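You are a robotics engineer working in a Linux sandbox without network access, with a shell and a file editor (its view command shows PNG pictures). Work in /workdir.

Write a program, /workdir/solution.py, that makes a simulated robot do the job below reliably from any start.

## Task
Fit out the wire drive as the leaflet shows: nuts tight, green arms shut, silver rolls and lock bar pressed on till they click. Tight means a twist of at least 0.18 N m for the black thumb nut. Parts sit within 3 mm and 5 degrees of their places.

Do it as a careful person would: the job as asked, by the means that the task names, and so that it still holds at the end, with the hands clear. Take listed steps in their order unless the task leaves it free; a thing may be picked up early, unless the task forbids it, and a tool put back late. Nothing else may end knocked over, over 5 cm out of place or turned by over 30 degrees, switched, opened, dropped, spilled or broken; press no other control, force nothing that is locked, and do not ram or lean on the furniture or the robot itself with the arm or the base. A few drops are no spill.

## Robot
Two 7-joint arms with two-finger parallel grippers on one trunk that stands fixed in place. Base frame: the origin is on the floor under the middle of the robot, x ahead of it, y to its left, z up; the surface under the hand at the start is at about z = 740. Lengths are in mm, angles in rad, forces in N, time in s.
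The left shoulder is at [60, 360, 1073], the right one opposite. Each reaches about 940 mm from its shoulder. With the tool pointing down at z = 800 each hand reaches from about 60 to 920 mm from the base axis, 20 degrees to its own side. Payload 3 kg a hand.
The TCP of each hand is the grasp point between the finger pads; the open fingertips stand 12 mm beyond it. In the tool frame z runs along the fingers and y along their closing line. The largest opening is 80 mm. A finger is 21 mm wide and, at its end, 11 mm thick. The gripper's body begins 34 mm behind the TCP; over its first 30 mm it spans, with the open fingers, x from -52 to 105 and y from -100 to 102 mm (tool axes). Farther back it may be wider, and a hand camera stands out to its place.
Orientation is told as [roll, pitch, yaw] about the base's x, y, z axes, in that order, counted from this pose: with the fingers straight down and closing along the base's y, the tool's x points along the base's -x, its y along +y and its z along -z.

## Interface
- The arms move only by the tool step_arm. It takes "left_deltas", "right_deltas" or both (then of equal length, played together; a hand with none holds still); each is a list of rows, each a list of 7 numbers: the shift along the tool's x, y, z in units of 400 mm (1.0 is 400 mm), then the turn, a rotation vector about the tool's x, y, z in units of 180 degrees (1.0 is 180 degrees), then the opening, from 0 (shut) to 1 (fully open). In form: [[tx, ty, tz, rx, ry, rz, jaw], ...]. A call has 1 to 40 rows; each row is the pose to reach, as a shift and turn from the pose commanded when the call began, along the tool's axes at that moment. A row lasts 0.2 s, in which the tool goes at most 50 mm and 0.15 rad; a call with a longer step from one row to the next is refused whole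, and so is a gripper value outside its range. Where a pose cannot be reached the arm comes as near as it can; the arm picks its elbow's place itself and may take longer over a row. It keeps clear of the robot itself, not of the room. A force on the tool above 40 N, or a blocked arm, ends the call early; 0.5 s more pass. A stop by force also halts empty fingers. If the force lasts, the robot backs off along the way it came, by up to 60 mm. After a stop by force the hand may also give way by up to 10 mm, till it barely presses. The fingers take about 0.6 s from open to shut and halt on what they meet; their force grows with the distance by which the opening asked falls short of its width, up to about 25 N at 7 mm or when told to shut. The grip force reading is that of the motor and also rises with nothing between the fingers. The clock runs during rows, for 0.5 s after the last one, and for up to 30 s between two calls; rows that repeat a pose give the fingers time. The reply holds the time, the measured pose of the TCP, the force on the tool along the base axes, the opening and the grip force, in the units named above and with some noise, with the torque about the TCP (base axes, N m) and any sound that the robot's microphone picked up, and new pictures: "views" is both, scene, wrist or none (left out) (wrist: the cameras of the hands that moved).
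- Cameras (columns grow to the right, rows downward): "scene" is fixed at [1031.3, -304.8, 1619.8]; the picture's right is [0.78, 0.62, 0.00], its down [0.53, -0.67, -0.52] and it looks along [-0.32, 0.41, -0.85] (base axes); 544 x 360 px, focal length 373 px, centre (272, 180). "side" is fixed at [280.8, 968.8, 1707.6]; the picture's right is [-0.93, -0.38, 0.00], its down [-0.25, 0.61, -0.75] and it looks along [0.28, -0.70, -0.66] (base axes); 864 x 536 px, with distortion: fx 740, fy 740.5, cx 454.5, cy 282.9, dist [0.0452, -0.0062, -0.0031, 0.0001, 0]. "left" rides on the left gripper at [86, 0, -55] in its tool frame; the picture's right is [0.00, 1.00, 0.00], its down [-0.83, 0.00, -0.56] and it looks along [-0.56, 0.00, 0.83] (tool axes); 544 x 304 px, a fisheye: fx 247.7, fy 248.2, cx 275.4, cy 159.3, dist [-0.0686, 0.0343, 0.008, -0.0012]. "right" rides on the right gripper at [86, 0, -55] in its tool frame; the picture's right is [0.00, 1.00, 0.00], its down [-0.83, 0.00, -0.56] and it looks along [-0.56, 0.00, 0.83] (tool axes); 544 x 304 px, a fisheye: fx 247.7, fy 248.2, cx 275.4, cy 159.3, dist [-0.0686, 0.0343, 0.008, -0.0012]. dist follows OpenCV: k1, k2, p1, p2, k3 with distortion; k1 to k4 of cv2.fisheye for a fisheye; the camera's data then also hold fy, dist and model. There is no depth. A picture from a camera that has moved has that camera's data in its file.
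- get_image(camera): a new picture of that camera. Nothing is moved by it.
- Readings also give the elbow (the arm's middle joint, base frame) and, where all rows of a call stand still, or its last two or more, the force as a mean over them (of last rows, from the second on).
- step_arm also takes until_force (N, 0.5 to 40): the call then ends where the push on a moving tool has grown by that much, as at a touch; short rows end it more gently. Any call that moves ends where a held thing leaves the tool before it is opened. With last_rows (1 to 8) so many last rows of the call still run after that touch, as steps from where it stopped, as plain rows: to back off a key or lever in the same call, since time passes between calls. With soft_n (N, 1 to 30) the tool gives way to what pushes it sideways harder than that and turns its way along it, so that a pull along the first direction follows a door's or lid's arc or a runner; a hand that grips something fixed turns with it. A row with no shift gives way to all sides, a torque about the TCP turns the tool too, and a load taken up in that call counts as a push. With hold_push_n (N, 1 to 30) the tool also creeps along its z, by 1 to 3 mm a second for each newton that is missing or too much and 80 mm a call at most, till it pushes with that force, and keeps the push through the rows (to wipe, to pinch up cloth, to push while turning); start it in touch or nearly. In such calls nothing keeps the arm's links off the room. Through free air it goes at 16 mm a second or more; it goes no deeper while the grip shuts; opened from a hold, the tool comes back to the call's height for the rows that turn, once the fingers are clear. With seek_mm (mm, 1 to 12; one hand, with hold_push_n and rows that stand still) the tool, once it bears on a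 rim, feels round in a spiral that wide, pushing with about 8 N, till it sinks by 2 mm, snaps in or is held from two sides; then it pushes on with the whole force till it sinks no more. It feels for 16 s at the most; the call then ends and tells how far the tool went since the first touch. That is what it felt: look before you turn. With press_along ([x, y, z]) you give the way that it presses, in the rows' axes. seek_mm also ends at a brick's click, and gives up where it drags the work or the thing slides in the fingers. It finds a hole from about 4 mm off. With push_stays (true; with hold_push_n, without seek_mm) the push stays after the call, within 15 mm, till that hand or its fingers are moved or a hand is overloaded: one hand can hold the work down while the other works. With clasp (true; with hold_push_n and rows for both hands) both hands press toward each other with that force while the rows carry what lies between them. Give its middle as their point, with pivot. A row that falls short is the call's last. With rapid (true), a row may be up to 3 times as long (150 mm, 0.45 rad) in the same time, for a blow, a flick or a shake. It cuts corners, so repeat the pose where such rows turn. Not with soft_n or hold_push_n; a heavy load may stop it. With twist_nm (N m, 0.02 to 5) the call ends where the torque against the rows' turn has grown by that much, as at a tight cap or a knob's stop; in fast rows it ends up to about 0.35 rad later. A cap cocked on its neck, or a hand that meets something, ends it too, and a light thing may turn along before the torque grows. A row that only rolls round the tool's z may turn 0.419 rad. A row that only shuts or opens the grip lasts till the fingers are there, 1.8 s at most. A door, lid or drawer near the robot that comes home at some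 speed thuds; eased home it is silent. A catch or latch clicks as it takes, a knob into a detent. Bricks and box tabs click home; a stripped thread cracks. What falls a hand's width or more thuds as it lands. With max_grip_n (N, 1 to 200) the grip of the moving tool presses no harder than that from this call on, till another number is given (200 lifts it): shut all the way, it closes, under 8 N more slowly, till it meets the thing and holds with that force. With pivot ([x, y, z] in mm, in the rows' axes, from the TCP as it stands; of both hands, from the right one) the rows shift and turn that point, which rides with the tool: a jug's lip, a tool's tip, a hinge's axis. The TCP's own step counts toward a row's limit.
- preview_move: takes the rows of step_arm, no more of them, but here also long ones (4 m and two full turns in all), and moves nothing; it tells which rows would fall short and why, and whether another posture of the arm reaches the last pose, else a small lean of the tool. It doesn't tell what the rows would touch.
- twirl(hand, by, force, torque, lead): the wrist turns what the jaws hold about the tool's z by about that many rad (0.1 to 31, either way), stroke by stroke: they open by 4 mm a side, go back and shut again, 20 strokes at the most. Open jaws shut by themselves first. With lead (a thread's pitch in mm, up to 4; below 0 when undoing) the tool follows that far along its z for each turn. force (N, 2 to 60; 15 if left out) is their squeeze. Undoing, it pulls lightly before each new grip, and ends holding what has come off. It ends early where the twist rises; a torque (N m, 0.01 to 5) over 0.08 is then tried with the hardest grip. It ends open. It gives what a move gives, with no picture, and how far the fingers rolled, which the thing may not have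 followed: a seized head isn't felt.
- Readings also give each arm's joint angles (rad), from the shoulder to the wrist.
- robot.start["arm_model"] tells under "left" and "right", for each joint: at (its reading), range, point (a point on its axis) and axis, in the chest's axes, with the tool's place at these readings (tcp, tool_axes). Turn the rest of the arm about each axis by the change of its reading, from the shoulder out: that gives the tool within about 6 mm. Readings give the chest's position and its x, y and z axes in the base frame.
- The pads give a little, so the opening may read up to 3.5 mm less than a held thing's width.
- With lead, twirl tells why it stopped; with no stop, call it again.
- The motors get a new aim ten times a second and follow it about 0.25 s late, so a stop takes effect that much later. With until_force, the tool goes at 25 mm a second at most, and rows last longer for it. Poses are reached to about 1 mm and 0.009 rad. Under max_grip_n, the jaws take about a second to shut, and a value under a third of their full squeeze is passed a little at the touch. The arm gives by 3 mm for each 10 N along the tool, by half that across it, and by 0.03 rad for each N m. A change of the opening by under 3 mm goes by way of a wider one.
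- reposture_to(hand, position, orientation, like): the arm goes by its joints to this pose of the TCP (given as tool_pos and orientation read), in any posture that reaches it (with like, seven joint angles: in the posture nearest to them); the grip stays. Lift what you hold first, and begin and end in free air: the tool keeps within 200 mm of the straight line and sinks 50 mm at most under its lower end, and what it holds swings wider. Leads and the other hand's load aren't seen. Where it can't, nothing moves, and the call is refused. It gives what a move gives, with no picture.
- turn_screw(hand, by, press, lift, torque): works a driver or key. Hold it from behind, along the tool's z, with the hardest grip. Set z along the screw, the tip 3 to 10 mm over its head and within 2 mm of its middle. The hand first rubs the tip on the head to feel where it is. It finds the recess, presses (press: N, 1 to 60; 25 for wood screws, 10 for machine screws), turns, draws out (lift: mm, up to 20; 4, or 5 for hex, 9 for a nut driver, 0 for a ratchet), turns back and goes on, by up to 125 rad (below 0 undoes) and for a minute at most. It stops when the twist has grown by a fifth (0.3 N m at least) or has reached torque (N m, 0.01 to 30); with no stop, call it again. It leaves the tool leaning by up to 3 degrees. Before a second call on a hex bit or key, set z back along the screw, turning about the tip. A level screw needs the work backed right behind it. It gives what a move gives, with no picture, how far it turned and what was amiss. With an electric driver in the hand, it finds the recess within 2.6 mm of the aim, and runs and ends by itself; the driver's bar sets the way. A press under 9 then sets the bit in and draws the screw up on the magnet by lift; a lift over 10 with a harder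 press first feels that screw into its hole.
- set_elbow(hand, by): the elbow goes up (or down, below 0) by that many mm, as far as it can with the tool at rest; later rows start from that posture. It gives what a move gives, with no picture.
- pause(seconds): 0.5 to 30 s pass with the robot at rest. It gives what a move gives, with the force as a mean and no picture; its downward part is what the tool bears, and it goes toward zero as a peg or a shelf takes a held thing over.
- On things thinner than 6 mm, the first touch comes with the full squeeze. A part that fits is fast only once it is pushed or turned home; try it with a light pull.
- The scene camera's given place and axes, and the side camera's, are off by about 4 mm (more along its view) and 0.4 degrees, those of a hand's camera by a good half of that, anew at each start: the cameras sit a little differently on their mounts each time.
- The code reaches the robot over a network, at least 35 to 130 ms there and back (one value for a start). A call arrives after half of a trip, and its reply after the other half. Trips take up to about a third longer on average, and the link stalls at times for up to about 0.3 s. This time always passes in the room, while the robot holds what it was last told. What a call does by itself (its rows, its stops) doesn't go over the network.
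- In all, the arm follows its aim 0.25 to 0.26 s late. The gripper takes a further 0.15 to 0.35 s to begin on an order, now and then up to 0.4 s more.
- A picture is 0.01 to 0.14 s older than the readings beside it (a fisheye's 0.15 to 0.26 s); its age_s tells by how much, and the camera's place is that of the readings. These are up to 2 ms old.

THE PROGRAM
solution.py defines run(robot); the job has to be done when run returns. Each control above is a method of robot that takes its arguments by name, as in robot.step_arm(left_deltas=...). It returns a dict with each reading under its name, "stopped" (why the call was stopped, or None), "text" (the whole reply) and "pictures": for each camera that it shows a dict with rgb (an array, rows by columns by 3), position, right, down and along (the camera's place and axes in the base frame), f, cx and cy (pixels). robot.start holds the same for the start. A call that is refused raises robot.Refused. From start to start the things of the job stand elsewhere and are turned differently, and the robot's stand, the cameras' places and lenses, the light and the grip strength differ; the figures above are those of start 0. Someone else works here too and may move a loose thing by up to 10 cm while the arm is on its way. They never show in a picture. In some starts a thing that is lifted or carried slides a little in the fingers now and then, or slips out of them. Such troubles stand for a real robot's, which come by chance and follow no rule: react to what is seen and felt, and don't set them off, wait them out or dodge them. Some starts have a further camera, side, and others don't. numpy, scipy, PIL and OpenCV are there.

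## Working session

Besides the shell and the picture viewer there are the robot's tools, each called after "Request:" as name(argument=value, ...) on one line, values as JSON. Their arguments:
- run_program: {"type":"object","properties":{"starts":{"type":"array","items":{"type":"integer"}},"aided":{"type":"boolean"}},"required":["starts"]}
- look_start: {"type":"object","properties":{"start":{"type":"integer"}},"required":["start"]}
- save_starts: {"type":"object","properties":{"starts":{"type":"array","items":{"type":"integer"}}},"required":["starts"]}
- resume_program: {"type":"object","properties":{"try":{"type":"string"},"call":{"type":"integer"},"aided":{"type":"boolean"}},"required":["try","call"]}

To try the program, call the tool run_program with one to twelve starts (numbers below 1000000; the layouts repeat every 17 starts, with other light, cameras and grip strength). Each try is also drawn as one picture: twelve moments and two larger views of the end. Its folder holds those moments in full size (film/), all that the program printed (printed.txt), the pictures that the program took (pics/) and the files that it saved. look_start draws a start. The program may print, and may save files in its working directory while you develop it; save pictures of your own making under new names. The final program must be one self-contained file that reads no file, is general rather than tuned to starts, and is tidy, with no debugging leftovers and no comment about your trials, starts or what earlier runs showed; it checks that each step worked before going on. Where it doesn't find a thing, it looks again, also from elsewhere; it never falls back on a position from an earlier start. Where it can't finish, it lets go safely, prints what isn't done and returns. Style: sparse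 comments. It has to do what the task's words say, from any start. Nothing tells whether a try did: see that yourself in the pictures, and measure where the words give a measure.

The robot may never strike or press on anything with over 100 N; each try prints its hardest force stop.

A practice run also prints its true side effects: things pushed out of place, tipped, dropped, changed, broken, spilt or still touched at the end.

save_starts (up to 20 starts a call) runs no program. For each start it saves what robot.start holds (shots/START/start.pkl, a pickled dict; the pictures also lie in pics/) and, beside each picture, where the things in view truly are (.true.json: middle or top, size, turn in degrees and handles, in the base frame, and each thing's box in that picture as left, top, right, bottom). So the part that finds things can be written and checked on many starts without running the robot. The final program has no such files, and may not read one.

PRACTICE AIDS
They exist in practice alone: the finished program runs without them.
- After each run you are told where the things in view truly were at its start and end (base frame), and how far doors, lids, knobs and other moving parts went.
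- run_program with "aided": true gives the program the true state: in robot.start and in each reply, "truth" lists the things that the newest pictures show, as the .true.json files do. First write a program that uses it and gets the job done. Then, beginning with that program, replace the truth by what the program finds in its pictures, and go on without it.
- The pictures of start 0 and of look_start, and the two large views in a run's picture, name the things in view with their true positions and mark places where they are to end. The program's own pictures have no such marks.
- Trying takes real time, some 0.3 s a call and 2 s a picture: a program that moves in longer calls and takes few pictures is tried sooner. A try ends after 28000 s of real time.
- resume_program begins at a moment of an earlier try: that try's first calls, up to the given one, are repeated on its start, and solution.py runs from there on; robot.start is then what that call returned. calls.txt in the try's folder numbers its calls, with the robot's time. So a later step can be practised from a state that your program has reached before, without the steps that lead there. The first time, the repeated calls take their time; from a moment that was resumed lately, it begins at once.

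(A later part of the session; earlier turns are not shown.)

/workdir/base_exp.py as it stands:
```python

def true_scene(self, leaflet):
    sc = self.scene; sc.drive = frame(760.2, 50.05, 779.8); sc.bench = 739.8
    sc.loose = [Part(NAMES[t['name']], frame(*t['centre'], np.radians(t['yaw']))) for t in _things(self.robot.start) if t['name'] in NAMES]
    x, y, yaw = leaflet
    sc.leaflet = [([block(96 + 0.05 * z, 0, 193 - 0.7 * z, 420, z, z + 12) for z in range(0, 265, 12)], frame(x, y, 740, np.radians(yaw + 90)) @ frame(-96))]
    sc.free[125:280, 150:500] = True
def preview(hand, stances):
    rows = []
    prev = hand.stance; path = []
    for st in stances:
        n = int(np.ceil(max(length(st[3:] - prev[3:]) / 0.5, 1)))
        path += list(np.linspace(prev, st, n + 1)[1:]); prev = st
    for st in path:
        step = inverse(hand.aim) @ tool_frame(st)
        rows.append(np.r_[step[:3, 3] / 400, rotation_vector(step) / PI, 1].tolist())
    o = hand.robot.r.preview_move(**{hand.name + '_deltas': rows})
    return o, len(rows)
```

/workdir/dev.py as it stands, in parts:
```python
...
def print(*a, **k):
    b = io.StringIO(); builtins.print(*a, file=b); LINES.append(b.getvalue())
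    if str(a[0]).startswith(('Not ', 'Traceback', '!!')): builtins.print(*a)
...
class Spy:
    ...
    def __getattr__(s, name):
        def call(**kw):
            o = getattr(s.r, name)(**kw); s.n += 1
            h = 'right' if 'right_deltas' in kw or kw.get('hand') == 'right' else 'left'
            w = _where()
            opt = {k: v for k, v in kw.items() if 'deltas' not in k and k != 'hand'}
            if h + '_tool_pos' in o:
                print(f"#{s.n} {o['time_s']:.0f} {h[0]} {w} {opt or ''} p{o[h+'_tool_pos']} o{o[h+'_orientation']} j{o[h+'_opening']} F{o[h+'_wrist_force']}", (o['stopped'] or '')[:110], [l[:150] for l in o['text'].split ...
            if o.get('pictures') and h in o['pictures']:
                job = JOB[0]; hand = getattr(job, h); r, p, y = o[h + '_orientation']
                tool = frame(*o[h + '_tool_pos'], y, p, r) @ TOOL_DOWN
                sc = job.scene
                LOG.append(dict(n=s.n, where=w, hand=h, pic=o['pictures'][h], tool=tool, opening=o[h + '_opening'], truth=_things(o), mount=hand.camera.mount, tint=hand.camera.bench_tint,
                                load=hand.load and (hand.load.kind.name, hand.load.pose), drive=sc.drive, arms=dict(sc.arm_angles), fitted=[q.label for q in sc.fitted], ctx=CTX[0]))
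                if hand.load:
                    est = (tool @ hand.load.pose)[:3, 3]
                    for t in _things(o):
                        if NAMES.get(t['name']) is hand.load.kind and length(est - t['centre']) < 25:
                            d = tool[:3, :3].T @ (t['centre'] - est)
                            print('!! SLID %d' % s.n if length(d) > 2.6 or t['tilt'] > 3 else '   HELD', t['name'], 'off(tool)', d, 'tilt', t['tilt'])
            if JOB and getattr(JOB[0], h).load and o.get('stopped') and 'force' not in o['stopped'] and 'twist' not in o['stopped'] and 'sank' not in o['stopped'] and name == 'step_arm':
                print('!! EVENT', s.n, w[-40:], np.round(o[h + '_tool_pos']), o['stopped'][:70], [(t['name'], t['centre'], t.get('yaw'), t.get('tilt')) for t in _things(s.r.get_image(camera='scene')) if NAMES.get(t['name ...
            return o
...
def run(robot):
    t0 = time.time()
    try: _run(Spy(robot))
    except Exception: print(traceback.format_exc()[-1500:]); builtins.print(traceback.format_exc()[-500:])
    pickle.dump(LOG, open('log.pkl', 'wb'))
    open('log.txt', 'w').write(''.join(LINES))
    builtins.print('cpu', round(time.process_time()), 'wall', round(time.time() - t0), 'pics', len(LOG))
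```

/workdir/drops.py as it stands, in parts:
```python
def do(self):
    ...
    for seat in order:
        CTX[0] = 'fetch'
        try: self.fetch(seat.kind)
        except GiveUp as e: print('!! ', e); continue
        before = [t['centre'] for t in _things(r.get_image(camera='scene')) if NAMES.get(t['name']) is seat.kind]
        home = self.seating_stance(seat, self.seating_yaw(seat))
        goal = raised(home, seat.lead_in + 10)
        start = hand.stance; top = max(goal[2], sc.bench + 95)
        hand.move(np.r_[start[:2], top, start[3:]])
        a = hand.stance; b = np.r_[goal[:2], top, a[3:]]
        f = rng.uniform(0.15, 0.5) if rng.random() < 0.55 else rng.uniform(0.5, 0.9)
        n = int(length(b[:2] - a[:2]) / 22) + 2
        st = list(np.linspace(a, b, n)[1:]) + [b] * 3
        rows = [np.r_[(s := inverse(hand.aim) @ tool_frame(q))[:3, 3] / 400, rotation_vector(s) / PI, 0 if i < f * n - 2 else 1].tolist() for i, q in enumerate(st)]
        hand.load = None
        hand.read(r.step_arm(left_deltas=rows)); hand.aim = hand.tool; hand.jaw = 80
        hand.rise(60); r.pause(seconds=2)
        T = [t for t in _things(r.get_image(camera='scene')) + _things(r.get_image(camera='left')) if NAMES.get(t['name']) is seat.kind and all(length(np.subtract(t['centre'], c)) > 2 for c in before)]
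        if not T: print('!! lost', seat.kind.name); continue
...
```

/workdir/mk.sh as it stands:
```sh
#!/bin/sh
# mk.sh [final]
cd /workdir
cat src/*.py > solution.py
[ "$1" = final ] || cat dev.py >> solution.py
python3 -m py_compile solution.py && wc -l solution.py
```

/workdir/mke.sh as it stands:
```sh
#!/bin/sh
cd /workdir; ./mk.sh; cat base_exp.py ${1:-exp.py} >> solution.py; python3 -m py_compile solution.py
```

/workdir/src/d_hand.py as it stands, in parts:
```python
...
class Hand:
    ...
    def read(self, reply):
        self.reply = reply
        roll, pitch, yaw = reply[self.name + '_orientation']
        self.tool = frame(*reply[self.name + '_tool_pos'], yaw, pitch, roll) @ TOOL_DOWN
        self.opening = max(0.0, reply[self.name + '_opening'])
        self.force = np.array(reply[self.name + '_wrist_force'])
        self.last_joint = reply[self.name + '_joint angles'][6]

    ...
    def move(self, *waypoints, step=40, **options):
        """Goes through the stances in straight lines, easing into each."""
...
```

Request:
run_program(starts=[46,47,48,49,50,52,54,55], aided=true)

```text
start 46: the program ran to its end; ended at 101 s after 26 calls; force stops 0; side effects: none; picture: runs/022_start46/film.png
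truly, at the start (base frame, mm): gold drive roll middle [638.0, 239.0, 746.0], turned -122.0 degrees; gold drive roll middle [612.0, 307.0, 746.0], turned -83.0 degrees; blue wire guide middle [820.0, 389.0, 757.0], turned -98.0 degrees; yellow wire guide middle [767.0, 315.0, 757.0], turned -80.0 degrees; white wire guide middle [801.0, 267.0, 757.0], turned -117.0 degrees; black thumb nut middle [739.0, 271.0, 752.0], turned -85.0 degrees; silver pressure roll middle [615.0, -164.0, 746.0], turned -75.0 degrees; black thumb nut middle [714.0, 356.0, 752.0], turned -78.0 degrees; silver pressure roll middle [716.0, -233.0, 746.0], turned -115.0 degrees; red lock bar middle [832.0, -196.0, 748.0], turned -88.0 degrees; right pressure arm middle [789.0, -12.0, 787.0], turned to 45.0 degrees (shut 0.0, open 45.0); left pressure arm middle [789.0, 112.0, 787.0], turned to 45.0 degrees (shut 0.0, open 45.0)
truly, at the end (base frame, mm): gold drive roll middle [638.0, 239.0, 746.0], turned -122.0 degrees; gold drive roll middle [655.0, 184.0, 746.0], turned -83.0 degrees; blue wire guide middle [820.0, 389.0, 757.0], turned -98.0 degrees; yellow wire guide middle [767.0, 315.0, 757.0], turned -80.0 degrees; white wire guide middle [801.0, 267.0, 757.0], turned -117.0 degrees; black thumb nut middle [739.0, 271.0, 752.0], turned -85.0 degrees; silver pressure roll middle [615.0, -164.0, 746.0], turned -75.0 degrees; black thumb nut middle [714.0, 356.0, 752.0], turned -78.0 degrees; silver pressure roll middle [716.0, -233.0, 746.0], turned -115.0 degrees; red lock bar middle [832.0, -196.0, 748.0], turned -88.0 degrees; left pressure arm middle [789.0, 112.0, 787.0], turned to 45.0 degrees (shut 0.0, open 45.0); right pressure arm middle [789.0, -12.0, 787.0], turned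 to 45.0 degrees (shut 0.0, open 45.0); leaflet middle [1059.0, 76.0, 873.0], turned -99.0 degrees
truly, parts that move: right pressure arm turns from 0 (shut) to 45 (open) degrees: 45 at the start, 45 to 45 on the way, 45 at the end; left pressure arm turns from 0 (shut) to 45 (open) degrees: 45 at the start, 45 to 45 on the way, 45 at the end
Traceback (most recent call last):
  File "solution.py", line 1329, in run
    try: _run(Spy(robot))
         ~~~~^^^^^^^^^^^^
  File "solution.py", line 1258, in run
    job.do()
    ~~~~~~^^
  File "solution.py", line 1376, in do
    T = [t for t in _things(r.get_image(camera='scene')) + _things(r.get_image(camera='left')) if NAMES.get(t['name']) is seat.kind and all(length(np.subtract(t['centre'], c)) > 2 for c in before)]
                                                                   ~~~~~~~~~~~^^^^^^^^^^^^^^^
  File "solution.py", line 1290, in call
    job = JOB[0]; hand = getattr(job, h); r, p, y = o[h + '_orientation']
                                                    ~^^^^^^^^^^^^^^^^^^^^
KeyError: 'left_orientation'

 for t in _things(r.get_image(camera='scene')) + _things(r.get_image(camera='left')) if NAMES.get(t['name']) is seat.kind and all(length(np.subtract(t['centre'], c)) > 2 for c in before)]
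                                                                   ~~~~~~~~~~~^^^^^^^^^^^^^^^
  File "solution.py", line 1290, in call
    job = JOB[0]; hand = getattr(job, h); r, p, y = o[h + '_orientation']
                                                    ~^^^^^^^^^^^^^^^^^^^^
KeyError: 'left_orientation'

cpu 39 wall 161 pics 13

start 47: the program ran to its end; ended at 100 s after 26 calls; force stops 0; side effects: none; picture: runs/022_start47/film.png
truly, at the start (base frame, mm): gold drive roll middle [634.0, 219.0, 746.0], turned -76.0 degrees; gold drive roll middle [583.0, 350.0, 746.0], turned -95.0 degrees; blue wire guide middle [775.0, 308.0, 757.0], turned -124.0 degrees; yellow wire guide middle [939.0, 241.0, 757.0], turned -98.0 degrees; white wire guide middle [806.0, 202.0, 757.0], turned -76.0 degrees; black thumb nut middle [753.0, 255.0, 752.0], turned -75.0 degrees; silver pressure roll middle [639.0, -141.0, 746.0], turned -104.0 degrees; black thumb nut middle [812.0, 377.0, 752.0], turned -80.0 degrees; silver pressure roll middle [601.0, -245.0, 746.0], turned -115.0 degrees; red lock bar middle [782.0, -169.0, 748.0], turned -123.0 degrees; right pressure arm middle [789.0, -12.0, 787.0], turned to 45.0 degrees (shut 0.0, open 45.0); left pressure arm middle [789.0, 112.0, 787.0], turned to 45.0 degrees (shut 0.0, open 45.0)
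truly, at the end (base frame, mm): gold drive roll middle [681.0, 121.0, 789.0], turned -76.0 degrees; gold drive roll middle [583.0, 350.0, 746.0], turned -95.0 degrees; blue wire guide middle [775.0, 308.0, 757.0], turned -124.0 degrees; yellow wire guide middle [939.0, 241.0, 757.0], turned -98.0 degrees; white wire guide middle [806.0, 202.0, 757.0], turned -76.0 degrees; black thumb nut middle [753.0, 255.0, 752.0], turned -75.0 degrees; silver pressure roll middle [639.0, -141.0, 746.0], turned -104.0 degrees; black thumb nut middle [812.0, 377.0, 752.0], turned -80.0 degrees; silver pressure roll middle [601.0, -245.0, 746.0], turned -115.0 degrees; red lock bar middle [782.0, -169.0, 748.0], turned -123.0 degrees; left pressure arm middle [789.0, 112.0, 787.0], turned to 45.0 degrees (shut 0.0, open 45.0); right pressure arm middle [789.0, -12.0, 787.0], turned to 45.0 degrees (shut 0.0, open 45.0); leaflet middle [977.0, -23.0, 873.0], turned -92.0 degrees
truly, parts that move: right pressure arm turns from 0 (shut) to 45 (open) degrees: 45 at the start, 45 to 45 on the way, 45 at the end; left pressure arm turns from 0 (shut) to 45 (open) degrees: 45 at the start, 45 to 45 on the way, 45 at the end
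Traceback (most recent call last):
  File "solution.py", line 1329, in run
    try: _run(Spy(robot))
         ~~~~^^^^^^^^^^^^
  File "solution.py", line 1258, in run
    job.do()
    ~~~~~~^^
  File "solution.py", line 1376, in do
    T = [t for t in _things(r.get_image(camera='scene')) + _things(r.get_image(camera='left')) if NAMES.get(t['name']) is seat.kind and all(length(np.subtract(t['centre'], c)) > 2 for c in before)]
                                                                   ~~~~~~~~~~~^^^^^^^^^^^^^^^
  File "solution.py", line 1290, in call
    job = JOB[0]; hand = getattr(job, h); r, p, y = o[h + '_orientation']
                                                    ~^^^^^^^^^^^^^^^^^^^^
KeyError: 'left_orientation'

 for t in _things(r.get_image(camera='scene')) + _things(r.get_image(camera='left')) if NAMES.get(t['name']) is seat.kind and all(length(np.subtract(t['centre'], c)) > 2 for c in before)]
                                                                   ~~~~~~~~~~~^^^^^^^^^^^^^^^
  File "solution.py", line 1290, in call
    job = JOB[0]; hand = getattr(job, h); r, p, y = o[h + '_orientation']
                                                    ~^^^^^^^^^^^^^^^^^^^^
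KeyError: 'left_orientation'

cpu 39 wall 180 pics 13

start 48: the program ran to its end; ended at 101 s after 26 calls; force stops 0; side effects: none; picture: runs/022_start48/film.png
truly, at the start (base frame, mm): gold drive roll middle [649.0, 187.0, 746.0], turned -111.0 degrees; gold drive roll middle [705.0, 348.0, 746.0], turned -67.0 degrees; blue wire guide middle [827.0, 383.0, 757.0], turned -90.0 degrees; yellow wire guide middle [847.0, 204.0, 757.0], turned -62.0 degrees; white wire guide middle [828.0, 263.0, 757.0], turned -51.0 degrees; black thumb nut middle [760.0, 267.0, 752.0], turned -99.0 degrees; silver pressure roll middle [608.0, -69.0, 746.0], turned -103.0 degrees; black thumb nut middle [683.0, 260.0, 752.0], turned -92.0 degrees; silver pressure roll middle [727.0, -188.0, 746.0], turned -85.0 degrees; red lock bar middle [793.0, -132.0, 748.0], turned -106.0 degrees; right pressure arm middle [789.0, -12.0, 787.0], turned to 45.0 degrees (shut 0.0, open 45.0); left pressure arm middle [789.0, 112.0, 787.0], turned to 45.0 degrees (shut 0.0, open 45.0)
truly, at the end (base frame, mm): gold drive roll middle [649.0, 187.0, 746.0], turned -111.0 degrees; gold drive roll middle [696.0, 126.0, 792.0], turned -68.0 degrees; blue wire guide middle [827.0, 383.0, 757.0], turned -90.0 degrees; yellow wire guide middle [847.0, 204.0, 757.0], turned -62.0 degrees; white wire guide middle [828.0, 263.0, 757.0], turned -51.0 degrees; black thumb nut middle [760.0, 267.0, 752.0], turned -99.0 degrees; silver pressure roll middle [608.0, -69.0, 746.0], turned -103.0 degrees; black thumb nut middle [683.0, 260.0, 752.0], turned -92.0 degrees; silver pressure roll middle [727.0, -188.0, 746.0], turned -85.0 degrees; red lock bar middle [793.0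, -132.0, 748.0], turned -106.0 degrees; left pressure arm middle [789.0, 112.0, 787.0], turned to 45.0 degrees (shut 0.0, open 45.0); right pressure arm middle [789.0, -12.0, 787.0], turned to 45.0 degrees (shut 0.0, open 45.0); leaflet middle [982.0, 159.0, 873.0], turned -88.0 degrees
truly, parts that move: right pressure arm turns from 0 (shut) to 45 (open) degrees: 45 at the start, 45 to 45 on the way, 45 at the end; left pressure arm turns from 0 (shut) to 45 (open) degrees: 45 at the start, 45 to 45 on the way, 45 at the end
Traceback (most recent call last):
  File "solution.py", line 1329, in run
    try: _run(Spy(robot))
         ~~~~^^^^^^^^^^^^
  File "solution.py", line 1258, in run
    job.do()
    ~~~~~~^^
  File "solution.py", line 1376, in do
    T = [t for t in _things(r.get_image(camera='scene')) + _things(r.get_image(camera='left')) if NAMES.get(t['name']) is seat.kind and all(length(np.subtract(t['centre'], c)) > 2 for c in before)]
                                                                   ~~~~~~~~~~~^^^^^^^^^^^^^^^
  File "solution.py", line 1290, in call
    job = JOB[0]; hand = getattr(job, h); r, p, y = o[h + '_orientation']
                                                    ~^^^^^^^^^^^^^^^^^^^^
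KeyError: 'left_orientation'

 for t in _things(r.get_image(camera='scene')) + _things(r.get_image(camera='left')) if NAMES.get(t['name']) is seat.kind and all(length(np.subtract(t['centre'], c)) > 2 for c in before)]
                                                                   ~~~~~~~~~~~^^^^^^^^^^^^^^^
  File "solution.py", line 1290, in call
    job = JOB[0]; hand = getattr(job, h); r, p, y = o[h + '_orientation']
                                                    ~^^^^^^^^^^^^^^^^^^^^
KeyError: 'left_orientation'

cpu 39 wall 180 pics 13

start 49: the program ran to its end; ended at 101 s after 27 calls; force stops 0; side effects: none; picture: runs/022_start49/film.png
truly, at the start (base frame, mm): gold drive roll middle [677.0, 241.0, 746.0], turned -120.0 degrees; gold drive roll middle [689.0, 310.0, 746.0], turned -66.0 degrees; blue wire guide middle [860.0, 417.0, 757.0], turned -118.0 degrees; yellow wire guide middle [814.0, 284.0, 757.0], turned -109.0 degrees; white wire guide middle [774.0, 267.0, 757.0], turned -83.0 degrees; black thumb nut middle [736.0, 234.0, 752.0], turned -87.0 degrees; silver pressure roll middle [668.0, -131.0, 746.0], turned -103.0 degrees; black thumb nut middle [770.0, 318.0, 752.0], turned -101.0 degrees; silver pressure roll middle [693.0, -275.0, 746.0], turned -71.0 degrees; red lock bar middle [767.0, -148.0, 748.0], turned -102.0 degrees; right pressure arm middle [789.0, -12.0, 787.0], turned to 45.0 degrees (shut 0.0, open 45.0); left pressure arm middle [789.0, 112.0, 787.0], turned to 45.0 degrees (shut 0.0, open 45.0)
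truly, at the end (base frame, mm): gold drive roll middle [677.0, 241.0, 746.0], turned -129.0 degrees; gold drive roll middle [689.0, 310.0, 746.0], turned -66.0 degrees; blue wire guide middle [860.0, 417.0, 757.0], turned -118.0 degrees; yellow wire guide middle [814.0, 284.0, 757.0], turned -109.0 degrees; white wire guide middle [774.0, 267.0, 757.0], turned -83.0 degrees; black thumb nut middle [736.0, 234.0, 752.0], turned -87.0 degrees; silver pressure roll middle [668.0, -131.0, 746.0], turned -103.0 degrees; black thumb nut middle [770.0, 318.0, 752.0], turned -101.0 degrees; silver pressure roll middle [693.0, -275.0, 746.0], turned -71.0 degrees; red lock bar middle [767.0, -148.0, 748.0], turned -102.0 degrees; left pressure arm middle [789.0, 112.0, 787.0], turned to 45.0 degrees (shut 0.0, open 45.0); right pressure arm middle [789.0, -12.0, 787.0], turned to 45.0 degrees (shut 0.0, open 45.0); leaflet middle [1002.0, 123.0, 873.0], turned -100.0 degrees
truly, parts that move: right pressure arm turns from 0 (shut) to 45 (open) degrees: 45 at the start, 45 to 45 on the way, 45 at the end; left pressure arm turns from 0 (shut) to 45 (open) degrees: 45 at the start, 45 to 45 on the way, 45 at the end
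!! EVENT 21 move [676. 241. 836.] stopped in row 5 (left hand): the held thing left the tool; the comman [('gold drive roll', [677.0, 241.0, 746.0], -129.0, 0), ('gold drive roll', [689.0, 310.0, 746.0], -66.0, 0)]
Traceback (most recent call last):
  File "solution.py", line 1329, in run
    try: _run(Spy(robot))
         ~~~~^^^^^^^^^^^^
  File "solution.py", line 1258, in run
    job.do()
    ~~~~~~^^
  File "solution.py", line 1376, in do
    T = [t for t in _things(r.get_image(camera='scene')) + _things(r.get_image(camera='left')) if NAMES.get(t['name']) is seat.kind and all(length(np.subtract(t['centre'], c)) > 2 for c in before)]
                                                                   ~~~~~~~~~~~^^^^^^^^^^^^^^^
  File "solution.py", line 1290, in call
    job = JOB[0]; hand = getattr(job, h); r, p, y = o[h + '_orientation']
                                                    ~^^^^^^^^^^^^^^^^^^^^
KeyError: 'left_orientation'

 for t in _things(r.get_image(camera='scene')) + _things(r.get_image(camera='left')) if NAMES.get(t['name']) is seat.kind and all(length(np.subtract(t['centre'], c)) > 2 for c in before)]
                                                                   ~~~~~~~~~~~^^^^^^^^^^^^^^^
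  File "solution.py", line 1290, in call
    job = JOB[0]; hand = getattr(job, h); r, p, y = o[h + '_orientation']
                                                    ~^^^^^^^^^^^^^^^^^^^^
KeyError: 'left_orientation'

cpu 39 wall 160 pics 13

start 50: the program ran to its end; ended at 97 s after 26 calls; force stops 0; side effects: none; picture: runs/022_start50/film.png
truly, at the start (base frame, mm): gold drive roll middle [622.0, 239.0, 746.0], turned -56.0 degrees; gold drive roll middle [695.0, 325.0, 746.0], turned -74.0 degrees; blue wire guide middle [750.0, 371.0, 757.0], turned -90.0 degrees; yellow wire guide middle [944.0, 286.0, 757.0], turned -59.0 degrees; white wire guide middle [781.0, 228.0, 757.0], turned -109.0 degrees; black thumb nut middle [735.0, 250.0, 752.0], turned -96.0 degrees; silver pressure roll middle [662.0, -154.0, 746.0], turned -97.0 degrees; black thumb nut middle [794.0, 351.0, 752.0], turned -118.0 degrees; silver pressure roll middle [598.0, -155.0, 746.0], turned -68.0 degrees; red lock bar middle [831.0, -168.0, 748.0], turned -71.0 degrees; right pressure arm middle [789.0, -12.0, 787.0], turned to 45.0 degrees (shut 0.0, open 45.0); left pressure arm middle [789.0, 112.0, 787.0], turned to 45.0 degrees (shut 0.0, open 45.0)
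truly, at the end (base frame, mm): gold drive roll middle [615.0, 226.0, 746.0], turned 146.0 degrees; gold drive roll middle [695.0, 325.0, 746.0], turned -74.0 degrees; blue wire guide middle [750.0, 371.0, 757.0], turned -90.0 degrees; yellow wire guide middle [944.0, 286.0, 757.0], turned -59.0 degrees; white wire guide middle [781.0, 228.0, 757.0], turned -109.0 degrees; black thumb nut middle [735.0, 250.0, 752.0], turned -96.0 degrees; silver pressure roll middle [662.0, -154.0, 746.0], turned -97.0 degrees; black thumb nut middle [794.0, 351.0, 752.0], turned -118.0 degrees; silver pressure roll middle [598.0, -155.0, 746.0], turned -68.0 degrees; red lock bar middle [831.0, -168.0, 748.0], turned -71.0 degrees; left pressure arm middle [789.0, 112.0, 787.0], turned to 45.0 degrees (shut 0.0, open 45.0); right pressure arm middle [789.0, -12.0, 787.0], turned to 45.0 degrees (shut 0.0, open 45.0); leaflet middle [1034.0, -39.0, 873.0], turned -103.0 degrees
truly, parts that move: right pressure arm turns from 0 (shut) to 45 (open) degrees: 45 at the start, 45 to 45 on the way, 45 at the end; left pressure arm turns from 0 (shut) to 45 (open) degrees: 45 at the start, 45 to 45 on the way, 45 at the end
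Traceback (most recent call last):
  File "solution.py", line 1329, in run
    try: _run(Spy(robot))
         ~~~~^^^^^^^^^^^^
  File "solution.py", line 1258, in run
    job.do()
    ~~~~~~^^
  File "solution.py", line 1376, in do
    T = [t for t in _things(r.get_image(camera='scene')) + _things(r.get_image(camera='left')) if NAMES.get(t['name']) is seat.kind and all(length(np.subtract(t['centre'], c)) > 2 for c in before)]
                                                                   ~~~~~~~~~~~^^^^^^^^^^^^^^^
  File "solution.py", line 1290, in call
    job = JOB[0]; hand = getattr(job, h); r, p, y = o[h + '_orientation']
                                                    ~^^^^^^^^^^^^^^^^^^^^
KeyError: 'left_orientation'

 for t in _things(r.get_image(camera='scene')) + _things(r.get_image(camera='left')) if NAMES.get(t['name']) is seat.kind and all(length(np.subtract(t['centre'], c)) > 2 for c in before)]
                                                                   ~~~~~~~~~~~^^^^^^^^^^^^^^^
  File "solution.py", line 1290, in call
    job = JOB[0]; hand = getattr(job, h); r, p, y = o[h + '_orientation']
                                                    ~^^^^^^^^^^^^^^^^^^^^
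KeyError: 'left_orientation'

cpu 36 wall 153 pics 13

start 52: the program ran to its end; ended at 100 s after 26 calls; force stops 0; side effects: none; picture: runs/022_start52/film.png
truly, at the start (base frame, mm): gold drive roll middle [704.0, 237.0, 746.0], turned -71.0 degrees; gold drive roll middle [761.0, 390.0, 746.0], turned -109.0 degrees; blue wire guide middle [821.0, 396.0, 757.0], turned -90.0 degrees; yellow wire guide middle [769.0, 263.0, 757.0], turned -75.0 degrees; white wire guide middle [825.0, 296.0, 757.0], turned -88.0 degrees; black thumb nut middle [841.0, 194.0, 752.0], turned -119.0 degrees; silver pressure roll middle [606.0, -136.0, 746.0], turned -96.0 degrees; black thumb nut middle [770.0, 326.0, 752.0], turned -105.0 degrees; silver pressure roll middle [726.0, -290.0, 746.0], turned -95.0 degrees; red lock bar middle [820.0, -126.0, 748.0], turned -56.0 degrees; right pressure arm middle [789.0, -12.0, 787.0], turned to 45.0 degrees (shut 0.0, open 45.0)
truly, at the end (base frame, mm): gold drive roll middle [704.0, 237.0, 746.0], turned -71.0 degrees; gold drive roll middle [733.0, 265.0, 746.0], turned -109.0 degrees; blue wire guide middle [821.0, 396.0, 757.0], turned -90.0 degrees; yellow wire guide middle [769.0, 263.0, 757.0], turned -75.0 degrees; white wire guide middle [825.0, 296.0, 757.0], turned -88.0 degrees; black thumb nut middle [841.0, 194.0, 752.0], turned -119.0 degrees; silver pressure roll middle [606.0, -136.0, 746.0], turned -96.0 degrees; black thumb nut middle [770.0, 326.0, 752.0], turned -105.0 degrees; silver pressure roll middle [726.0, -290.0, 746.0], turned -95.0 degrees; red lock bar middle [820.0, -126.0, 748.0], turned -56.0 degrees; left pressure arm middle [789.0, 112.0, 787.0],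 turned to 45.0 degrees (shut 0.0, open 45.0); right pressure arm middle [789.0, -12.0, 787.0], turned to 45.0 degrees (shut 0.0, open 45.0); leaflet middle [1041.0, 124.0, 873.0], turned -76.0 degrees
truly, parts that move: right pressure arm turns from 0 (shut) to 45 (open) degrees: 45 at the start, 45 to 45 on the way, 45 at the end; left pressure arm turns from 0 (shut) to 45 (open) degrees: 45 at the start, 45 to 45 on the way, 45 at the end
Traceback (most recent call last):
  File "solution.py", line 1329, in run
    try: _run(Spy(robot))
         ~~~~^^^^^^^^^^^^
  File "solution.py", line 1258, in run
    job.do()
    ~~~~~~^^
  File "solution.py", line 1376, in do
    T = [t for t in _things(r.get_image(camera='scene')) + _things(r.get_image(camera='left')) if NAMES.get(t['name']) is seat.kind and all(length(np.subtract(t['centre'], c)) > 2 for c in before)]
                                                                   ~~~~~~~~~~~^^^^^^^^^^^^^^^
  File "solution.py", line 1290, in call
    job = JOB[0]; hand = getattr(job, h); r, p, y = o[h + '_orientation']
                                                    ~^^^^^^^^^^^^^^^^^^^^
KeyError: 'left_orientation'

 for t in _things(r.get_image(camera='scene')) + _things(r.get_image(camera='left')) if NAMES.get(t['name']) is seat.kind and all(length(np.subtract(t['centre'], c)) > 2 for c in before)]
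                                                                   ~~~~~~~~~~~^^^^^^^^^^^^^^^
  File "solution.py", line 1290, in call
    job = JOB[0]; hand = getattr(job, h); r, p, y = o[h + '_orientation']
                                                    ~^^^^^^^^^^^^^^^^^^^^
KeyError: 'left_orientation'

cpu 37 wall 178 pics 13

start 54: the program ran to its end; ended at 99 s after 27 calls; force stops 0; side effects: none; picture: runs/022_start54/film.png
truly, at the start (base frame, mm): gold drive roll middle [598.0, 196.0, 746.0], turned -97.0 degrees; gold drive roll middle [696.0, 278.0, 746.0], turned -84.0 degrees; blue wire guide middle [743.0, 387.0, 757.0], turned -75.0 degrees; yellow wire guide middle [732.0, 337.0, 757.0], turned -76.0 degrees; white wire guide middle [798.0, 214.0, 757.0], turned -79.0 degrees; black thumb nut middle [774.0, 269.0, 752.0], turned -116.0 degrees; silver pressure roll middle [617.0, -60.0, 746.0], turned -85.0 degrees; black thumb nut middle [790.0, 369.0, 752.0], turned -78.0 degrees; silver pressure roll middle [666.0, -125.0, 746.0], turned -84.0 degrees; red lock bar middle [725.0, -235.0, 748.0], turned -108.0 degrees; right pressure arm middle [789.0, -12.0, 787.0], turned to 45.0 degrees (shut 0.0, open 45.0); left pressure arm middle [789.0, 112.0, 787.0], turned to 45.0 degrees (shut 0.0, open 45.0)
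truly, at the end (base frame, mm): gold drive roll middle [600.0, 197.0, 746.0], turned -98.0 degrees; gold drive roll middle [696.0, 278.0, 746.0], turned -84.0 degrees; blue wire guide middle [743.0, 387.0, 757.0], turned -75.0 degrees; yellow wire guide middle [732.0, 337.0, 757.0], turned -76.0 degrees; white wire guide middle [798.0, 214.0, 757.0], turned -79.0 degrees; black thumb nut middle [774.0, 269.0, 752.0], turned -116.0 degrees; silver pressure roll middle [617.0, -60.0, 746.0], turned -85.0 degrees; black thumb nut middle [790.0, 369.0, 752.0], turned -78.0 degrees; silver pressure roll middle [666.0, -125.0, 746.0], turned -84.0 degrees; red lock bar middle [725.0, -235.0, 748.0], turned -108.0 degrees; left pressure arm middle [789.0, 112.0, 787.0], turned to 45.0 degrees (shut 0.0, open 45.0); right pressure arm middle [789.0, -12.0, 787.0], turned to 45.0 degrees (shut 0.0, open 45.0); leaflet middle [1060.0, 121.0, 873.0], turned -98.0 degrees
truly, parts that move: right pressure arm turns from 0 (shut) to 45 (open) degrees: 45 at the start, 45 to 45 on the way, 45 at the end; left pressure arm turns from 0 (shut) to 45 (open) degrees: 45 at the start, 45 to 45 on the way, 45 at the end
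!! EVENT 21 move [597. 197. 836.] stopped in row 5 (left hand): the held thing left the tool; the comman [('gold drive roll', [600.0, 197.0, 746.0], -98.0, 0), ('gold drive roll', [696.0, 278.0, 746.0], -84.0, 0)]
Traceback (most recent call last):
  File "solution.py", line 1329, in run
    try: _run(Spy(robot))
         ~~~~^^^^^^^^^^^^
  File "solution.py", line 1258, in run
    job.do()
    ~~~~~~^^
  File "solution.py", line 1376, in do
    T = [t for t in _things(r.get_image(camera='scene')) + _things(r.get_image(camera='left')) if NAMES.get(t['name']) is seat.kind and all(length(np.subtract(t['centre'], c)) > 2 for c in before)]
                                                                   ~~~~~~~~~~~^^^^^^^^^^^^^^^
  File "solution.py", line 1290, in call
    job = JOB[0]; hand = getattr(job, h); r, p, y = o[h + '_orientation']
                                                    ~^^^^^^^^^^^^^^^^^^^^
KeyError: 'left_orientation'

 for t in _things(r.get_image(camera='scene')) + _things(r.get_image(camera='left')) if NAMES.get(t['name']) is seat.kind and all(length(np.subtract(t['centre'], c)) > 2 for c in before)]
                                                                   ~~~~~~~~~~~^^^^^^^^^^^^^^^
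  File "solution.py", line 1290, in call
    job = JOB[0]; hand = getattr(job, h); r, p, y = o[h + '_orientation']
                                                    ~^^^^^^^^^^^^^^^^^^^^
KeyError: 'left_orientation'

cpu 38 wall 172 pics 13

start 55: the program ran to its end; ended at 98 s after 26 calls; force stops 0; side effects: none; picture: runs/022_start55/film.png
truly, at the start (base frame, mm): gold drive roll middle [616.0, 126.0, 746.0], turned -84.0 degrees; gold drive roll middle [649.0, 345.0, 746.0], turned -68.0 degrees; blue wire guide middle [738.0, 427.0, 757.0], turned -66.0 degrees; yellow wire guide middle [785.0, 269.0, 757.0], turned -66.0 degrees; white wire guide middle [845.0, 225.0, 757.0], turned -101.0 degrees; black thumb nut middle [671.0, 236.0, 752.0], turned -74.0 degrees; silver pressure roll middle [615.0, -148.0, 746.0], turned -81.0 degrees; black thumb nut middle [729.0, 332.0, 752.0], turned -117.0 degrees; silver pressure roll middle [698.0, -265.0, 746.0], turned -103.0 degrees; red lock bar middle [797.0, -130.0, 748.0], turned -123.0 degrees
truly, at the end (base frame, mm): gold drive roll middle [616.0, 126.0, 746.0], turned -84.0 degrees; gold drive roll middle [683.0, 156.0, 786.0], turned -68.0 degrees; blue wire guide middle [738.0, 427.0, 757.0], turned -66.0 degrees; yellow wire guide middle [785.0, 269.0, 757.0], turned -66.0 degrees; white wire guide middle [845.0, 225.0, 757.0], turned -101.0 degrees; black thumb nut middle [671.0, 236.0, 752.0], turned -74.0 degrees; silver pressure roll middle [615.0, -148.0, 746.0], turned -81.0 degrees; black thumb nut middle [729.0, 332.0, 752.0], turned -117.0 degrees; silver pressure roll middle [698.0, -265.0, 746.0], turned -103.0 degrees; red lock bar middle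 [797.0, -130.0, 748.0], turned -123.0 degrees; left pressure arm middle [789.0, 112.0, 787.0], turned to 45.0 degrees (shut 0.0, open 45.0); right pressure arm middle [789.0, -12.0, 787.0], turned to 45.0 degrees (shut 0.0, open 45.0); leaflet middle [1053.0, 110.0, 873.0], turned -105.0 degrees
truly, parts that move: left pressure arm turns from 0 (shut) to 45 (open) degrees: 45 at the start, 45 to 45 on the way, 45 at the end; right pressure arm turns from 0 (shut) to 45 (open) degrees: 45 at the start, 45 to 45 on the way, 45 at the end
Traceback (most recent call last):
  File "solution.py", line 1329, in run
    try: _run(Spy(robot))
         ~~~~^^^^^^^^^^^^
  File "solution.py", line 1258, in run
    job.do()
    ~~~~~~^^
  File "solution.py", line 1376, in do
    T = [t for t in _things(r.get_image(camera='scene')) + _things(r.get_image(camera='left')) if NAMES.get(t['name']) is seat.kind and all(length(np.subtract(t['centre'], c)) > 2 for c in before)]
                                                                   ~~~~~~~~~~~^^^^^^^^^^^^^^^
  File "solution.py", line 1290, in call
    job = JOB[0]; hand = getattr(job, h); r, p, y = o[h + '_orientation']
                                                    ~^^^^^^^^^^^^^^^^^^^^
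KeyError: 'left_orientation'

 for t in _things(r.get_image(camera='scene')) + _things(r.get_image(camera='left')) if NAMES.get(t['name']) is seat.kind and all(length(np.subtract(t['centre'], c)) > 2 for c in before)]
                                                                   ~~~~~~~~~~~^^^^^^^^^^^^^^^
  File "solution.py", line 1290, in call
    job = JOB[0]; hand = getattr(job, h); r, p, y = o[h + '_orientation']
                                                    ~^^^^^^^^^^^^^^^^^^^^
KeyError: 'left_orientation'

cpu 36 wall 156 pics 13
```

```bash
cd /workdir && python3 - <<'EOF'
p='dev.py'; s=open(p).read()
s=s.replace("if o.get('pictures') and h in o['pictures']:","if o.get('pictures') and h in o['pictures'] and h + '_orientation' in o:")
s=s.replace("print(traceback.format_exc()[-1500:]); builtins.print(traceback.format_exc()[-500:])","LINES.append(traceback.format_exc()); builtins.print('CRASH', traceback.format_exc()[-220:])")
open(p,'w').write(s)
p='drops.py'; s=open(p).read()
s=s.replace("""        hand.move(np.r_[start[:2], top, start[3:]])
""","""        hand.move(np.r_[start[:2], top, start[3:]])
        hand.jaw = 0
""")
open(p,'w').write(s)
EOF
./mke.sh drops.py
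```

```text
1333 solution.py
```

Request:
run_program(starts=[46,48,49,52,54,55], aided=true)

```text
start 46: the program ran to its end; ended at 100 s after 27 calls; force stops 0; side effects: none; picture: runs/023_start46/film.png
truly, at the start (base frame, mm): gold drive roll middle [638.0, 239.0, 746.0], turned -122.0 degrees; gold drive roll middle [612.0, 307.0, 746.0], turned -83.0 degrees; blue wire guide middle [820.0, 389.0, 757.0], turned -98.0 degrees; yellow wire guide middle [767.0, 315.0, 757.0], turned -80.0 degrees; white wire guide middle [801.0, 267.0, 757.0], turned -117.0 degrees; black thumb nut middle [739.0, 271.0, 752.0], turned -85.0 degrees; silver pressure roll middle [615.0, -164.0, 746.0], turned -75.0 degrees; black thumb nut middle [714.0, 356.0, 752.0], turned -78.0 degrees; silver pressure roll middle [716.0, -233.0, 746.0], turned -115.0 degrees; red lock bar middle [832.0, -196.0, 748.0], turned -88.0 degrees; right pressure arm middle [789.0, -12.0, 787.0], turned to 45.0 degrees (shut 0.0, open 45.0); left pressure arm middle [789.0, 112.0, 787.0], turned to 45.0 degrees (shut 0.0, open 45.0)
truly, at the end (base frame, mm): gold drive roll middle [673.0, 147.0, 786.0], turned -122.0 degrees; gold drive roll middle [612.0, 307.0, 746.0], turned -83.0 degrees; blue wire guide middle [820.0, 389.0, 757.0], turned -98.0 degrees; yellow wire guide middle [767.0, 315.0, 757.0], turned -80.0 degrees; white wire guide middle [801.0, 267.0, 757.0], turned -117.0 degrees; black thumb nut middle [739.0, 271.0, 752.0], turned -85.0 degrees; silver pressure roll middle [615.0, -164.0, 746.0], turned -75.0 degrees; black thumb nut middle [714.0, 356.0, 752.0], turned -78.0 degrees; silver pressure roll middle [716.0, -233.0,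 746.0], turned -115.0 degrees; red lock bar middle [832.0, -196.0, 748.0], turned -88.0 degrees; left pressure arm middle [789.0, 112.0, 787.0], turned to 45.0 degrees (shut 0.0, open 45.0); right pressure arm middle [789.0, -12.0, 787.0], turned to 45.0 degrees (shut 0.0, open 45.0); leaflet middle [1059.0, 76.0, 873.0], turned -99.0 degrees
truly, parts that move: right pressure arm turns from 0 (shut) to 45 (open) degrees: 45 at the start, 45 to 45 on the way, 45 at the end; left pressure arm turns from 0 (shut) to 45 (open) degrees: 45 at the start, 45 to 45 on the way, 45 at the end
!! DROP gold roll 0.56 [673.0, 147.0, 786.0] -122.0 0
CRASH ed=[q.label for q in sc.fitted], ctx=CTX[0]))
                                                                                                                ^^^^^^^
AttributeError: 'int' object has no attribute 'label'

cpu 34 wall 124 pics 13

start 48: the program ran to its end; ended at 119 s after 38 calls; force stops 0; side effects: drive roll on the floor; picture: runs/023_start48/film.png
truly, at the start (base frame, mm): gold drive roll middle [649.0, 187.0, 746.0], turned -111.0 degrees; gold drive roll middle [705.0, 348.0, 746.0], turned -67.0 degrees; blue wire guide middle [827.0, 383.0, 757.0], turned -90.0 degrees; yellow wire guide middle [847.0, 204.0, 757.0], turned -62.0 degrees; white wire guide middle [828.0, 263.0, 757.0], turned -51.0 degrees; black thumb nut middle [760.0, 267.0, 752.0], turned -99.0 degrees; silver pressure roll middle [608.0, -69.0, 746.0], turned -103.0 degrees; black thumb nut middle [683.0, 260.0, 752.0], turned -92.0 degrees; silver pressure roll middle [727.0, -188.0, 746.0], turned -85.0 degrees; red lock bar middle [793.0, -132.0, 748.0], turned -106.0 degrees; right pressure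 arm middle [789.0, -12.0, 787.0], turned to 45.0 degrees (shut 0.0, open 45.0); left pressure arm middle [789.0, 112.0, 787.0], turned to 45.0 degrees (shut 0.0, open 45.0)
truly, at the end (base frame, mm): gold drive roll middle [649.0, 187.0, 746.0], turned -111.0 degrees; gold drive roll middle [461.0, 1080.0, 20.0], turned 104.0 degrees; blue wire guide middle [827.0, 383.0, 757.0], turned -90.0 degrees; yellow wire guide middle [847.0, 204.0, 757.0], turned -62.0 degrees; white wire guide middle [828.0, 263.0, 757.0], turned -51.0 degrees; black thumb nut middle [760.0, 267.0, 752.0], turned -99.0 degrees; silver pressure roll middle [608.0, -69.0, 746.0], turned -103.0 degrees; black thumb nut middle [708.0, 218.0, 754.0], turned -134.0 degrees; silver pressure roll middle [727.0, -188.0, 746.0], turned -85.0 degrees; red lock bar middle [793.0, -132.0, 748.0], turned -106.0 degrees; left pressure arm middle [789.0, 112.0, 787.0], turned to 45.0 degrees (shut 0.0, open 45.0); right pressure arm middle [789.0, -12.0, 787.0], turned to 45.0 degrees (shut 0.0, open 45.0); leaflet middle [982.0, 159.0, 873.0], turned -88.0 degrees
truly, parts that move: right pressure arm turns from 0 (shut) to 45 (open) degrees: 45 at the start, 45 to 45 on the way, 45 at the end; left pressure arm turns from 0 (shut) to 45 (open) degrees: 45 at the start, 45 to 45 on the way, 45 at the end
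!! DROP gold roll 0.88 [524.0, 824.0, 20.0] 104.0 90
!! DROP thumb nut 0.84 [708.0, 218.0, 754.0] -134.0 90
CRASH ed=[q.label for q in sc.fitted], ctx=CTX[0]))
                                                                                                                ^^^^^^^
AttributeError: 'int' object has no attribute 'label'

cpu 36 wall 153 pics 15

start 49: the program ran to its end; ended at 99 s after 27 calls; force stops 0; side effects: none; picture: runs/023_start49/film.png
truly, at the start (base frame, mm): gold drive roll middle [677.0, 241.0, 746.0], turned -120.0 degrees; gold drive roll middle [689.0, 310.0, 746.0], turned -66.0 degrees; blue wire guide middle [860.0, 417.0, 757.0], turned -118.0 degrees; yellow wire guide middle [814.0, 284.0, 757.0], turned -109.0 degrees; white wire guide middle [774.0, 267.0, 757.0], turned -83.0 degrees; black thumb nut middle [736.0, 234.0, 752.0], turned -87.0 degrees; silver pressure roll middle [668.0, -131.0, 746.0], turned -103.0 degrees; black thumb nut middle [770.0, 318.0, 752.0], turned -101.0 degrees; silver pressure roll middle [693.0, -275.0, 746.0], turned -71.0 degrees; red lock bar middle [767.0, -148.0, 748.0], turned -102.0 degrees; right pressure arm middle [789.0, -12.0, 787.0], turned to 45.0 degrees (shut 0.0, open 45.0); left pressure arm middle [789.0, 112.0, 787.0], turned to 45.0 degrees (shut 0.0, open 45.0)
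truly, at the end (base frame, mm): gold drive roll middle [687.0, 154.0, 786.0], turned -120.0 degrees; gold drive roll middle [689.0, 310.0, 746.0], turned -66.0 degrees; blue wire guide middle [860.0, 417.0, 757.0], turned -118.0 degrees; yellow wire guide middle [814.0, 284.0, 757.0], turned -109.0 degrees; white wire guide middle [774.0, 267.0, 757.0], turned -83.0 degrees; black thumb nut middle [736.0, 234.0, 752.0], turned -87.0 degrees; silver pressure roll middle [668.0, -131.0, 746.0], turned -103.0 degrees; black thumb nut middle [770.0, 318.0, 752.0], turned -101.0 degrees; silver pressure roll middle [693.0, -275.0, 746.0], turned -71.0 degrees; red lock bar middle [767.0, -148.0, 748.0], turned -102.0 degrees; left pressure arm middle [789.0, 112.0, 787.0], turned to 45.0 degrees (shut 0.0, open 45.0); right pressure arm middle [789.0, -12.0, 787.0], turned to 45.0 degrees (shut 0.0, open 45.0); leaflet middle [1002.0, 123.0, 873.0], turned -100.0 degrees
truly, parts that move: right pressure arm turns from 0 (shut) to 45 (open) degrees: 45 at the start, 45 to 45 on the way, 45 at the end; left pressure arm turns from 0 (shut) to 45 (open) degrees: 45 at the start, 45 to 45 on the way, 45 at the end
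!! DROP gold roll 0.49 [687.0, 154.0, 786.0] -120.0 0
CRASH ed=[q.label for q in sc.fitted], ctx=CTX[0]))
                                                                                                                ^^^^^^^
AttributeError: 'int' object has no attribute 'label'

cpu 33 wall 135 pics 13

start 52: the program ran to its end; ended at 101 s after 27 calls; force stops 0; side effects: none; picture: runs/023_start52/film.png
truly, at the start (base frame, mm): gold drive roll middle [704.0, 237.0, 746.0], turned -71.0 degrees; gold drive roll middle [761.0, 390.0, 746.0], turned -109.0 degrees; blue wire guide middle [821.0, 396.0, 757.0], turned -90.0 degrees; yellow wire guide middle [769.0, 263.0, 757.0], turned -75.0 degrees; white wire guide middle [825.0, 296.0, 757.0], turned -88.0 degrees; black thumb nut middle [841.0, 194.0, 752.0], turned -119.0 degrees; silver pressure roll middle [606.0, -136.0, 746.0], turned -96.0 degrees; black thumb nut middle [770.0, 326.0, 752.0], turned -105.0 degrees; silver pressure roll middle [726.0, -290.0, 746.0], turned -95.0 degrees; red lock bar middle [820.0, -126.0, 748.0], turned -56.0 degrees; right pressure arm middle [789.0, -12.0, 787.0], turned to 45.0 degrees (shut 0.0, open 45.0)
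truly, at the end (base frame, mm): gold drive roll middle [704.0, 237.0, 746.0], turned -71.0 degrees; gold drive roll middle [734.0, 265.0, 746.0], turned -109.0 degrees; blue wire guide middle [821.0, 396.0, 757.0], turned -90.0 degrees; yellow wire guide middle [769.0, 263.0, 757.0], turned -75.0 degrees; white wire guide middle [825.0, 296.0, 757.0], turned -88.0 degrees; black thumb nut middle [841.0, 194.0, 752.0], turned -119.0 degrees; silver pressure roll middle [606.0, -136.0, 746.0], turned -96.0 degrees; black thumb nut middle [770.0, 326.0, 752.0], turned -105.0 degrees; silver pressure roll middle [726.0, -290.0, 746.0], turned -95.0 degrees; red lock bar middle [820.0, -126.0, 748.0], turned -56.0 degrees; left pressure arm middle [789.0, 112.0, 787.0], turned to 45.0 degrees (shut 0.0, open 45.0); right pressure arm middle [789.0, -12.0, 787.0], turned to 45.0 degrees (shut 0.0, open 45.0); leaflet middle [1041.0, 124.0, 873.0], turned -76.0 degrees
truly, parts that move: right pressure arm turns from 0 (shut) to 45 (open) degrees: 45 at the start, 45 to 45 on the way, 45 at the end; left pressure arm turns from 0 (shut) to 45 (open) degrees: 45 at the start, 45 to 45 on the way, 45 at the end
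!! DROP gold roll 0.42 [734.0, 265.0, 746.0] -109.0 0
CRASH ed=[q.label for q in sc.fitted], ctx=CTX[0]))
                                                                                                                ^^^^^^^
AttributeError: 'int' object has no attribute 'label'

cpu 32 wall 122 pics 13

start 54: the program ran to its end; ended at 99 s after 27 calls; force stops 0; side effects: none; picture: runs/023_start54/film.png
truly, at the start (base frame, mm): gold drive roll middle [598.0, 196.0, 746.0], turned -97.0 degrees; gold drive roll middle [696.0, 278.0, 746.0], turned -84.0 degrees; blue wire guide middle [743.0, 387.0, 757.0], turned -75.0 degrees; yellow wire guide middle [732.0, 337.0, 757.0], turned -76.0 degrees; white wire guide middle [798.0, 214.0, 757.0], turned -79.0 degrees; black thumb nut middle [774.0, 269.0, 752.0], turned -116.0 degrees; silver pressure roll middle [617.0, -60.0, 746.0], turned -85.0 degrees; black thumb nut middle [790.0, 369.0, 752.0], turned -78.0 degrees; silver pressure roll middle [666.0, -125.0, 746.0], turned -84.0 degrees; red lock bar middle [725.0, -235.0, 748.0], turned -108.0 degrees; right pressure arm middle [789.0, -12.0, 787.0], turned to 45.0 degrees (shut 0.0, open 45.0); left pressure arm middle [789.0, 112.0, 787.0], turned to 45.0 degrees (shut 0.0, open 45.0)
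truly, at the end (base frame, mm): gold drive roll middle [598.0, 196.0, 746.0], turned -97.0 degrees; gold drive roll middle [683.0, 245.0, 746.0], turned 72.0 degrees; blue wire guide middle [743.0, 387.0, 757.0], turned -75.0 degrees; yellow wire guide middle [732.0, 337.0, 757.0], turned -76.0 degrees; white wire guide middle [798.0, 214.0, 757.0], turned -79.0 degrees; black thumb nut middle [774.0, 269.0, 752.0], turned -116.0 degrees; silver pressure roll middle [617.0, -60.0, 746.0], turned -85.0 degrees; black thumb nut middle [790.0, 369.0, 752.0], turned -78.0 degrees; silver pressure roll middle [666.0, -125.0, 746.0], turned -84.0 degrees; red lock bar middle [725.0, -235.0, 748.0], turned -108.0 degrees; left pressure arm middle [789.0, 112.0, 787.0], turned to 45.0 degrees (shut 0.0, open 45.0); right pressure arm middle [789.0, -12.0, 787.0], turned to 45.0 degrees (shut 0.0, open 45.0); leaflet middle [1060.0, 121.0, 873.0], turned -98.0 degrees
truly, parts that move: right pressure arm turns from 0 (shut) to 45 (open) degrees: 45 at the start, 45 to 45 on the way, 45 at the end; left pressure arm turns from 0 (shut) to 45 (open) degrees: 45 at the start, 45 to 45 on the way, 45 at the end
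!! DROP gold roll 0.88 [683.0, 245.0, 746.0] 72.0 180
CRASH ed=[q.label for q in sc.fitted], ctx=CTX[0]))
                                                                                                                ^^^^^^^
AttributeError: 'int' object has no attribute 'label'

cpu 33 wall 133 pics 13

start 55: the program ran to its end; ended at 98 s after 27 calls; force stops 0; side effects: none; picture: runs/023_start55/film.png
truly, at the start (base frame, mm): gold drive roll middle [616.0, 126.0, 746.0], turned -84.0 degrees; gold drive roll middle [649.0, 345.0, 746.0], turned -68.0 degrees; blue wire guide middle [738.0, 427.0, 757.0], turned -66.0 degrees; yellow wire guide middle [785.0, 269.0, 757.0], turned -66.0 degrees; white wire guide middle [845.0, 225.0, 757.0], turned -101.0 degrees; black thumb nut middle [671.0, 236.0, 752.0], turned -74.0 degrees; silver pressure roll middle [615.0, -148.0, 746.0], turned -81.0 degrees; black thumb nut middle [729.0, 332.0, 752.0], turned -117.0 degrees; silver pressure roll middle [698.0, -265.0, 746.0], turned -103.0 degrees; red lock bar middle [797.0, -130.0, 748.0], turned -123.0 degrees
truly, at the end (base frame, mm): gold drive roll middle [616.0, 126.0, 746.0], turned -84.0 degrees; gold drive roll middle [680.0, 159.0, 786.0], turned -68.0 degrees; blue wire guide middle [738.0, 427.0, 757.0], turned -66.0 degrees; yellow wire guide middle [785.0, 269.0, 757.0], turned -66.0 degrees; white wire guide middle [845.0, 225.0, 757.0], turned -101.0 degrees; black thumb nut middle [671.0, 236.0, 752.0], turned -74.0 degrees; silver pressure roll middle [615.0, -148.0, 746.0], turned -81.0 degrees; black thumb nut middle [729.0, 332.0, 752.0], turned -117.0 degrees; silver pressure roll middle [698.0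, -265.0, 746.0], turned -103.0 degrees; red lock bar middle [797.0, -130.0, 748.0], turned -123.0 degrees; left pressure arm middle [789.0, 112.0, 787.0], turned to 45.0 degrees (shut 0.0, open 45.0); right pressure arm middle [789.0, -12.0, 787.0], turned to 45.0 degrees (shut 0.0, open 45.0); leaflet middle [1053.0, 110.0, 873.0], turned -105.0 degrees
truly, parts that move: left pressure arm turns from 0 (shut) to 45 (open) degrees: 45 at the start, 45 to 45 on the way, 45 at the end; right pressure arm turns from 0 (shut) to 45 (open) degrees: 45 at the start, 45 to 45 on the way, 45 at the end
!! DROP gold roll 0.69 [680.0, 159.0, 786.0] -68.0 0
CRASH ed=[q.label for q in sc.fitted], ctx=CTX[0]))
                                                                                                                ^^^^^^^
AttributeError: 'int' object has no attribute 'label'

cpu 31 wall 128 pics 13
```

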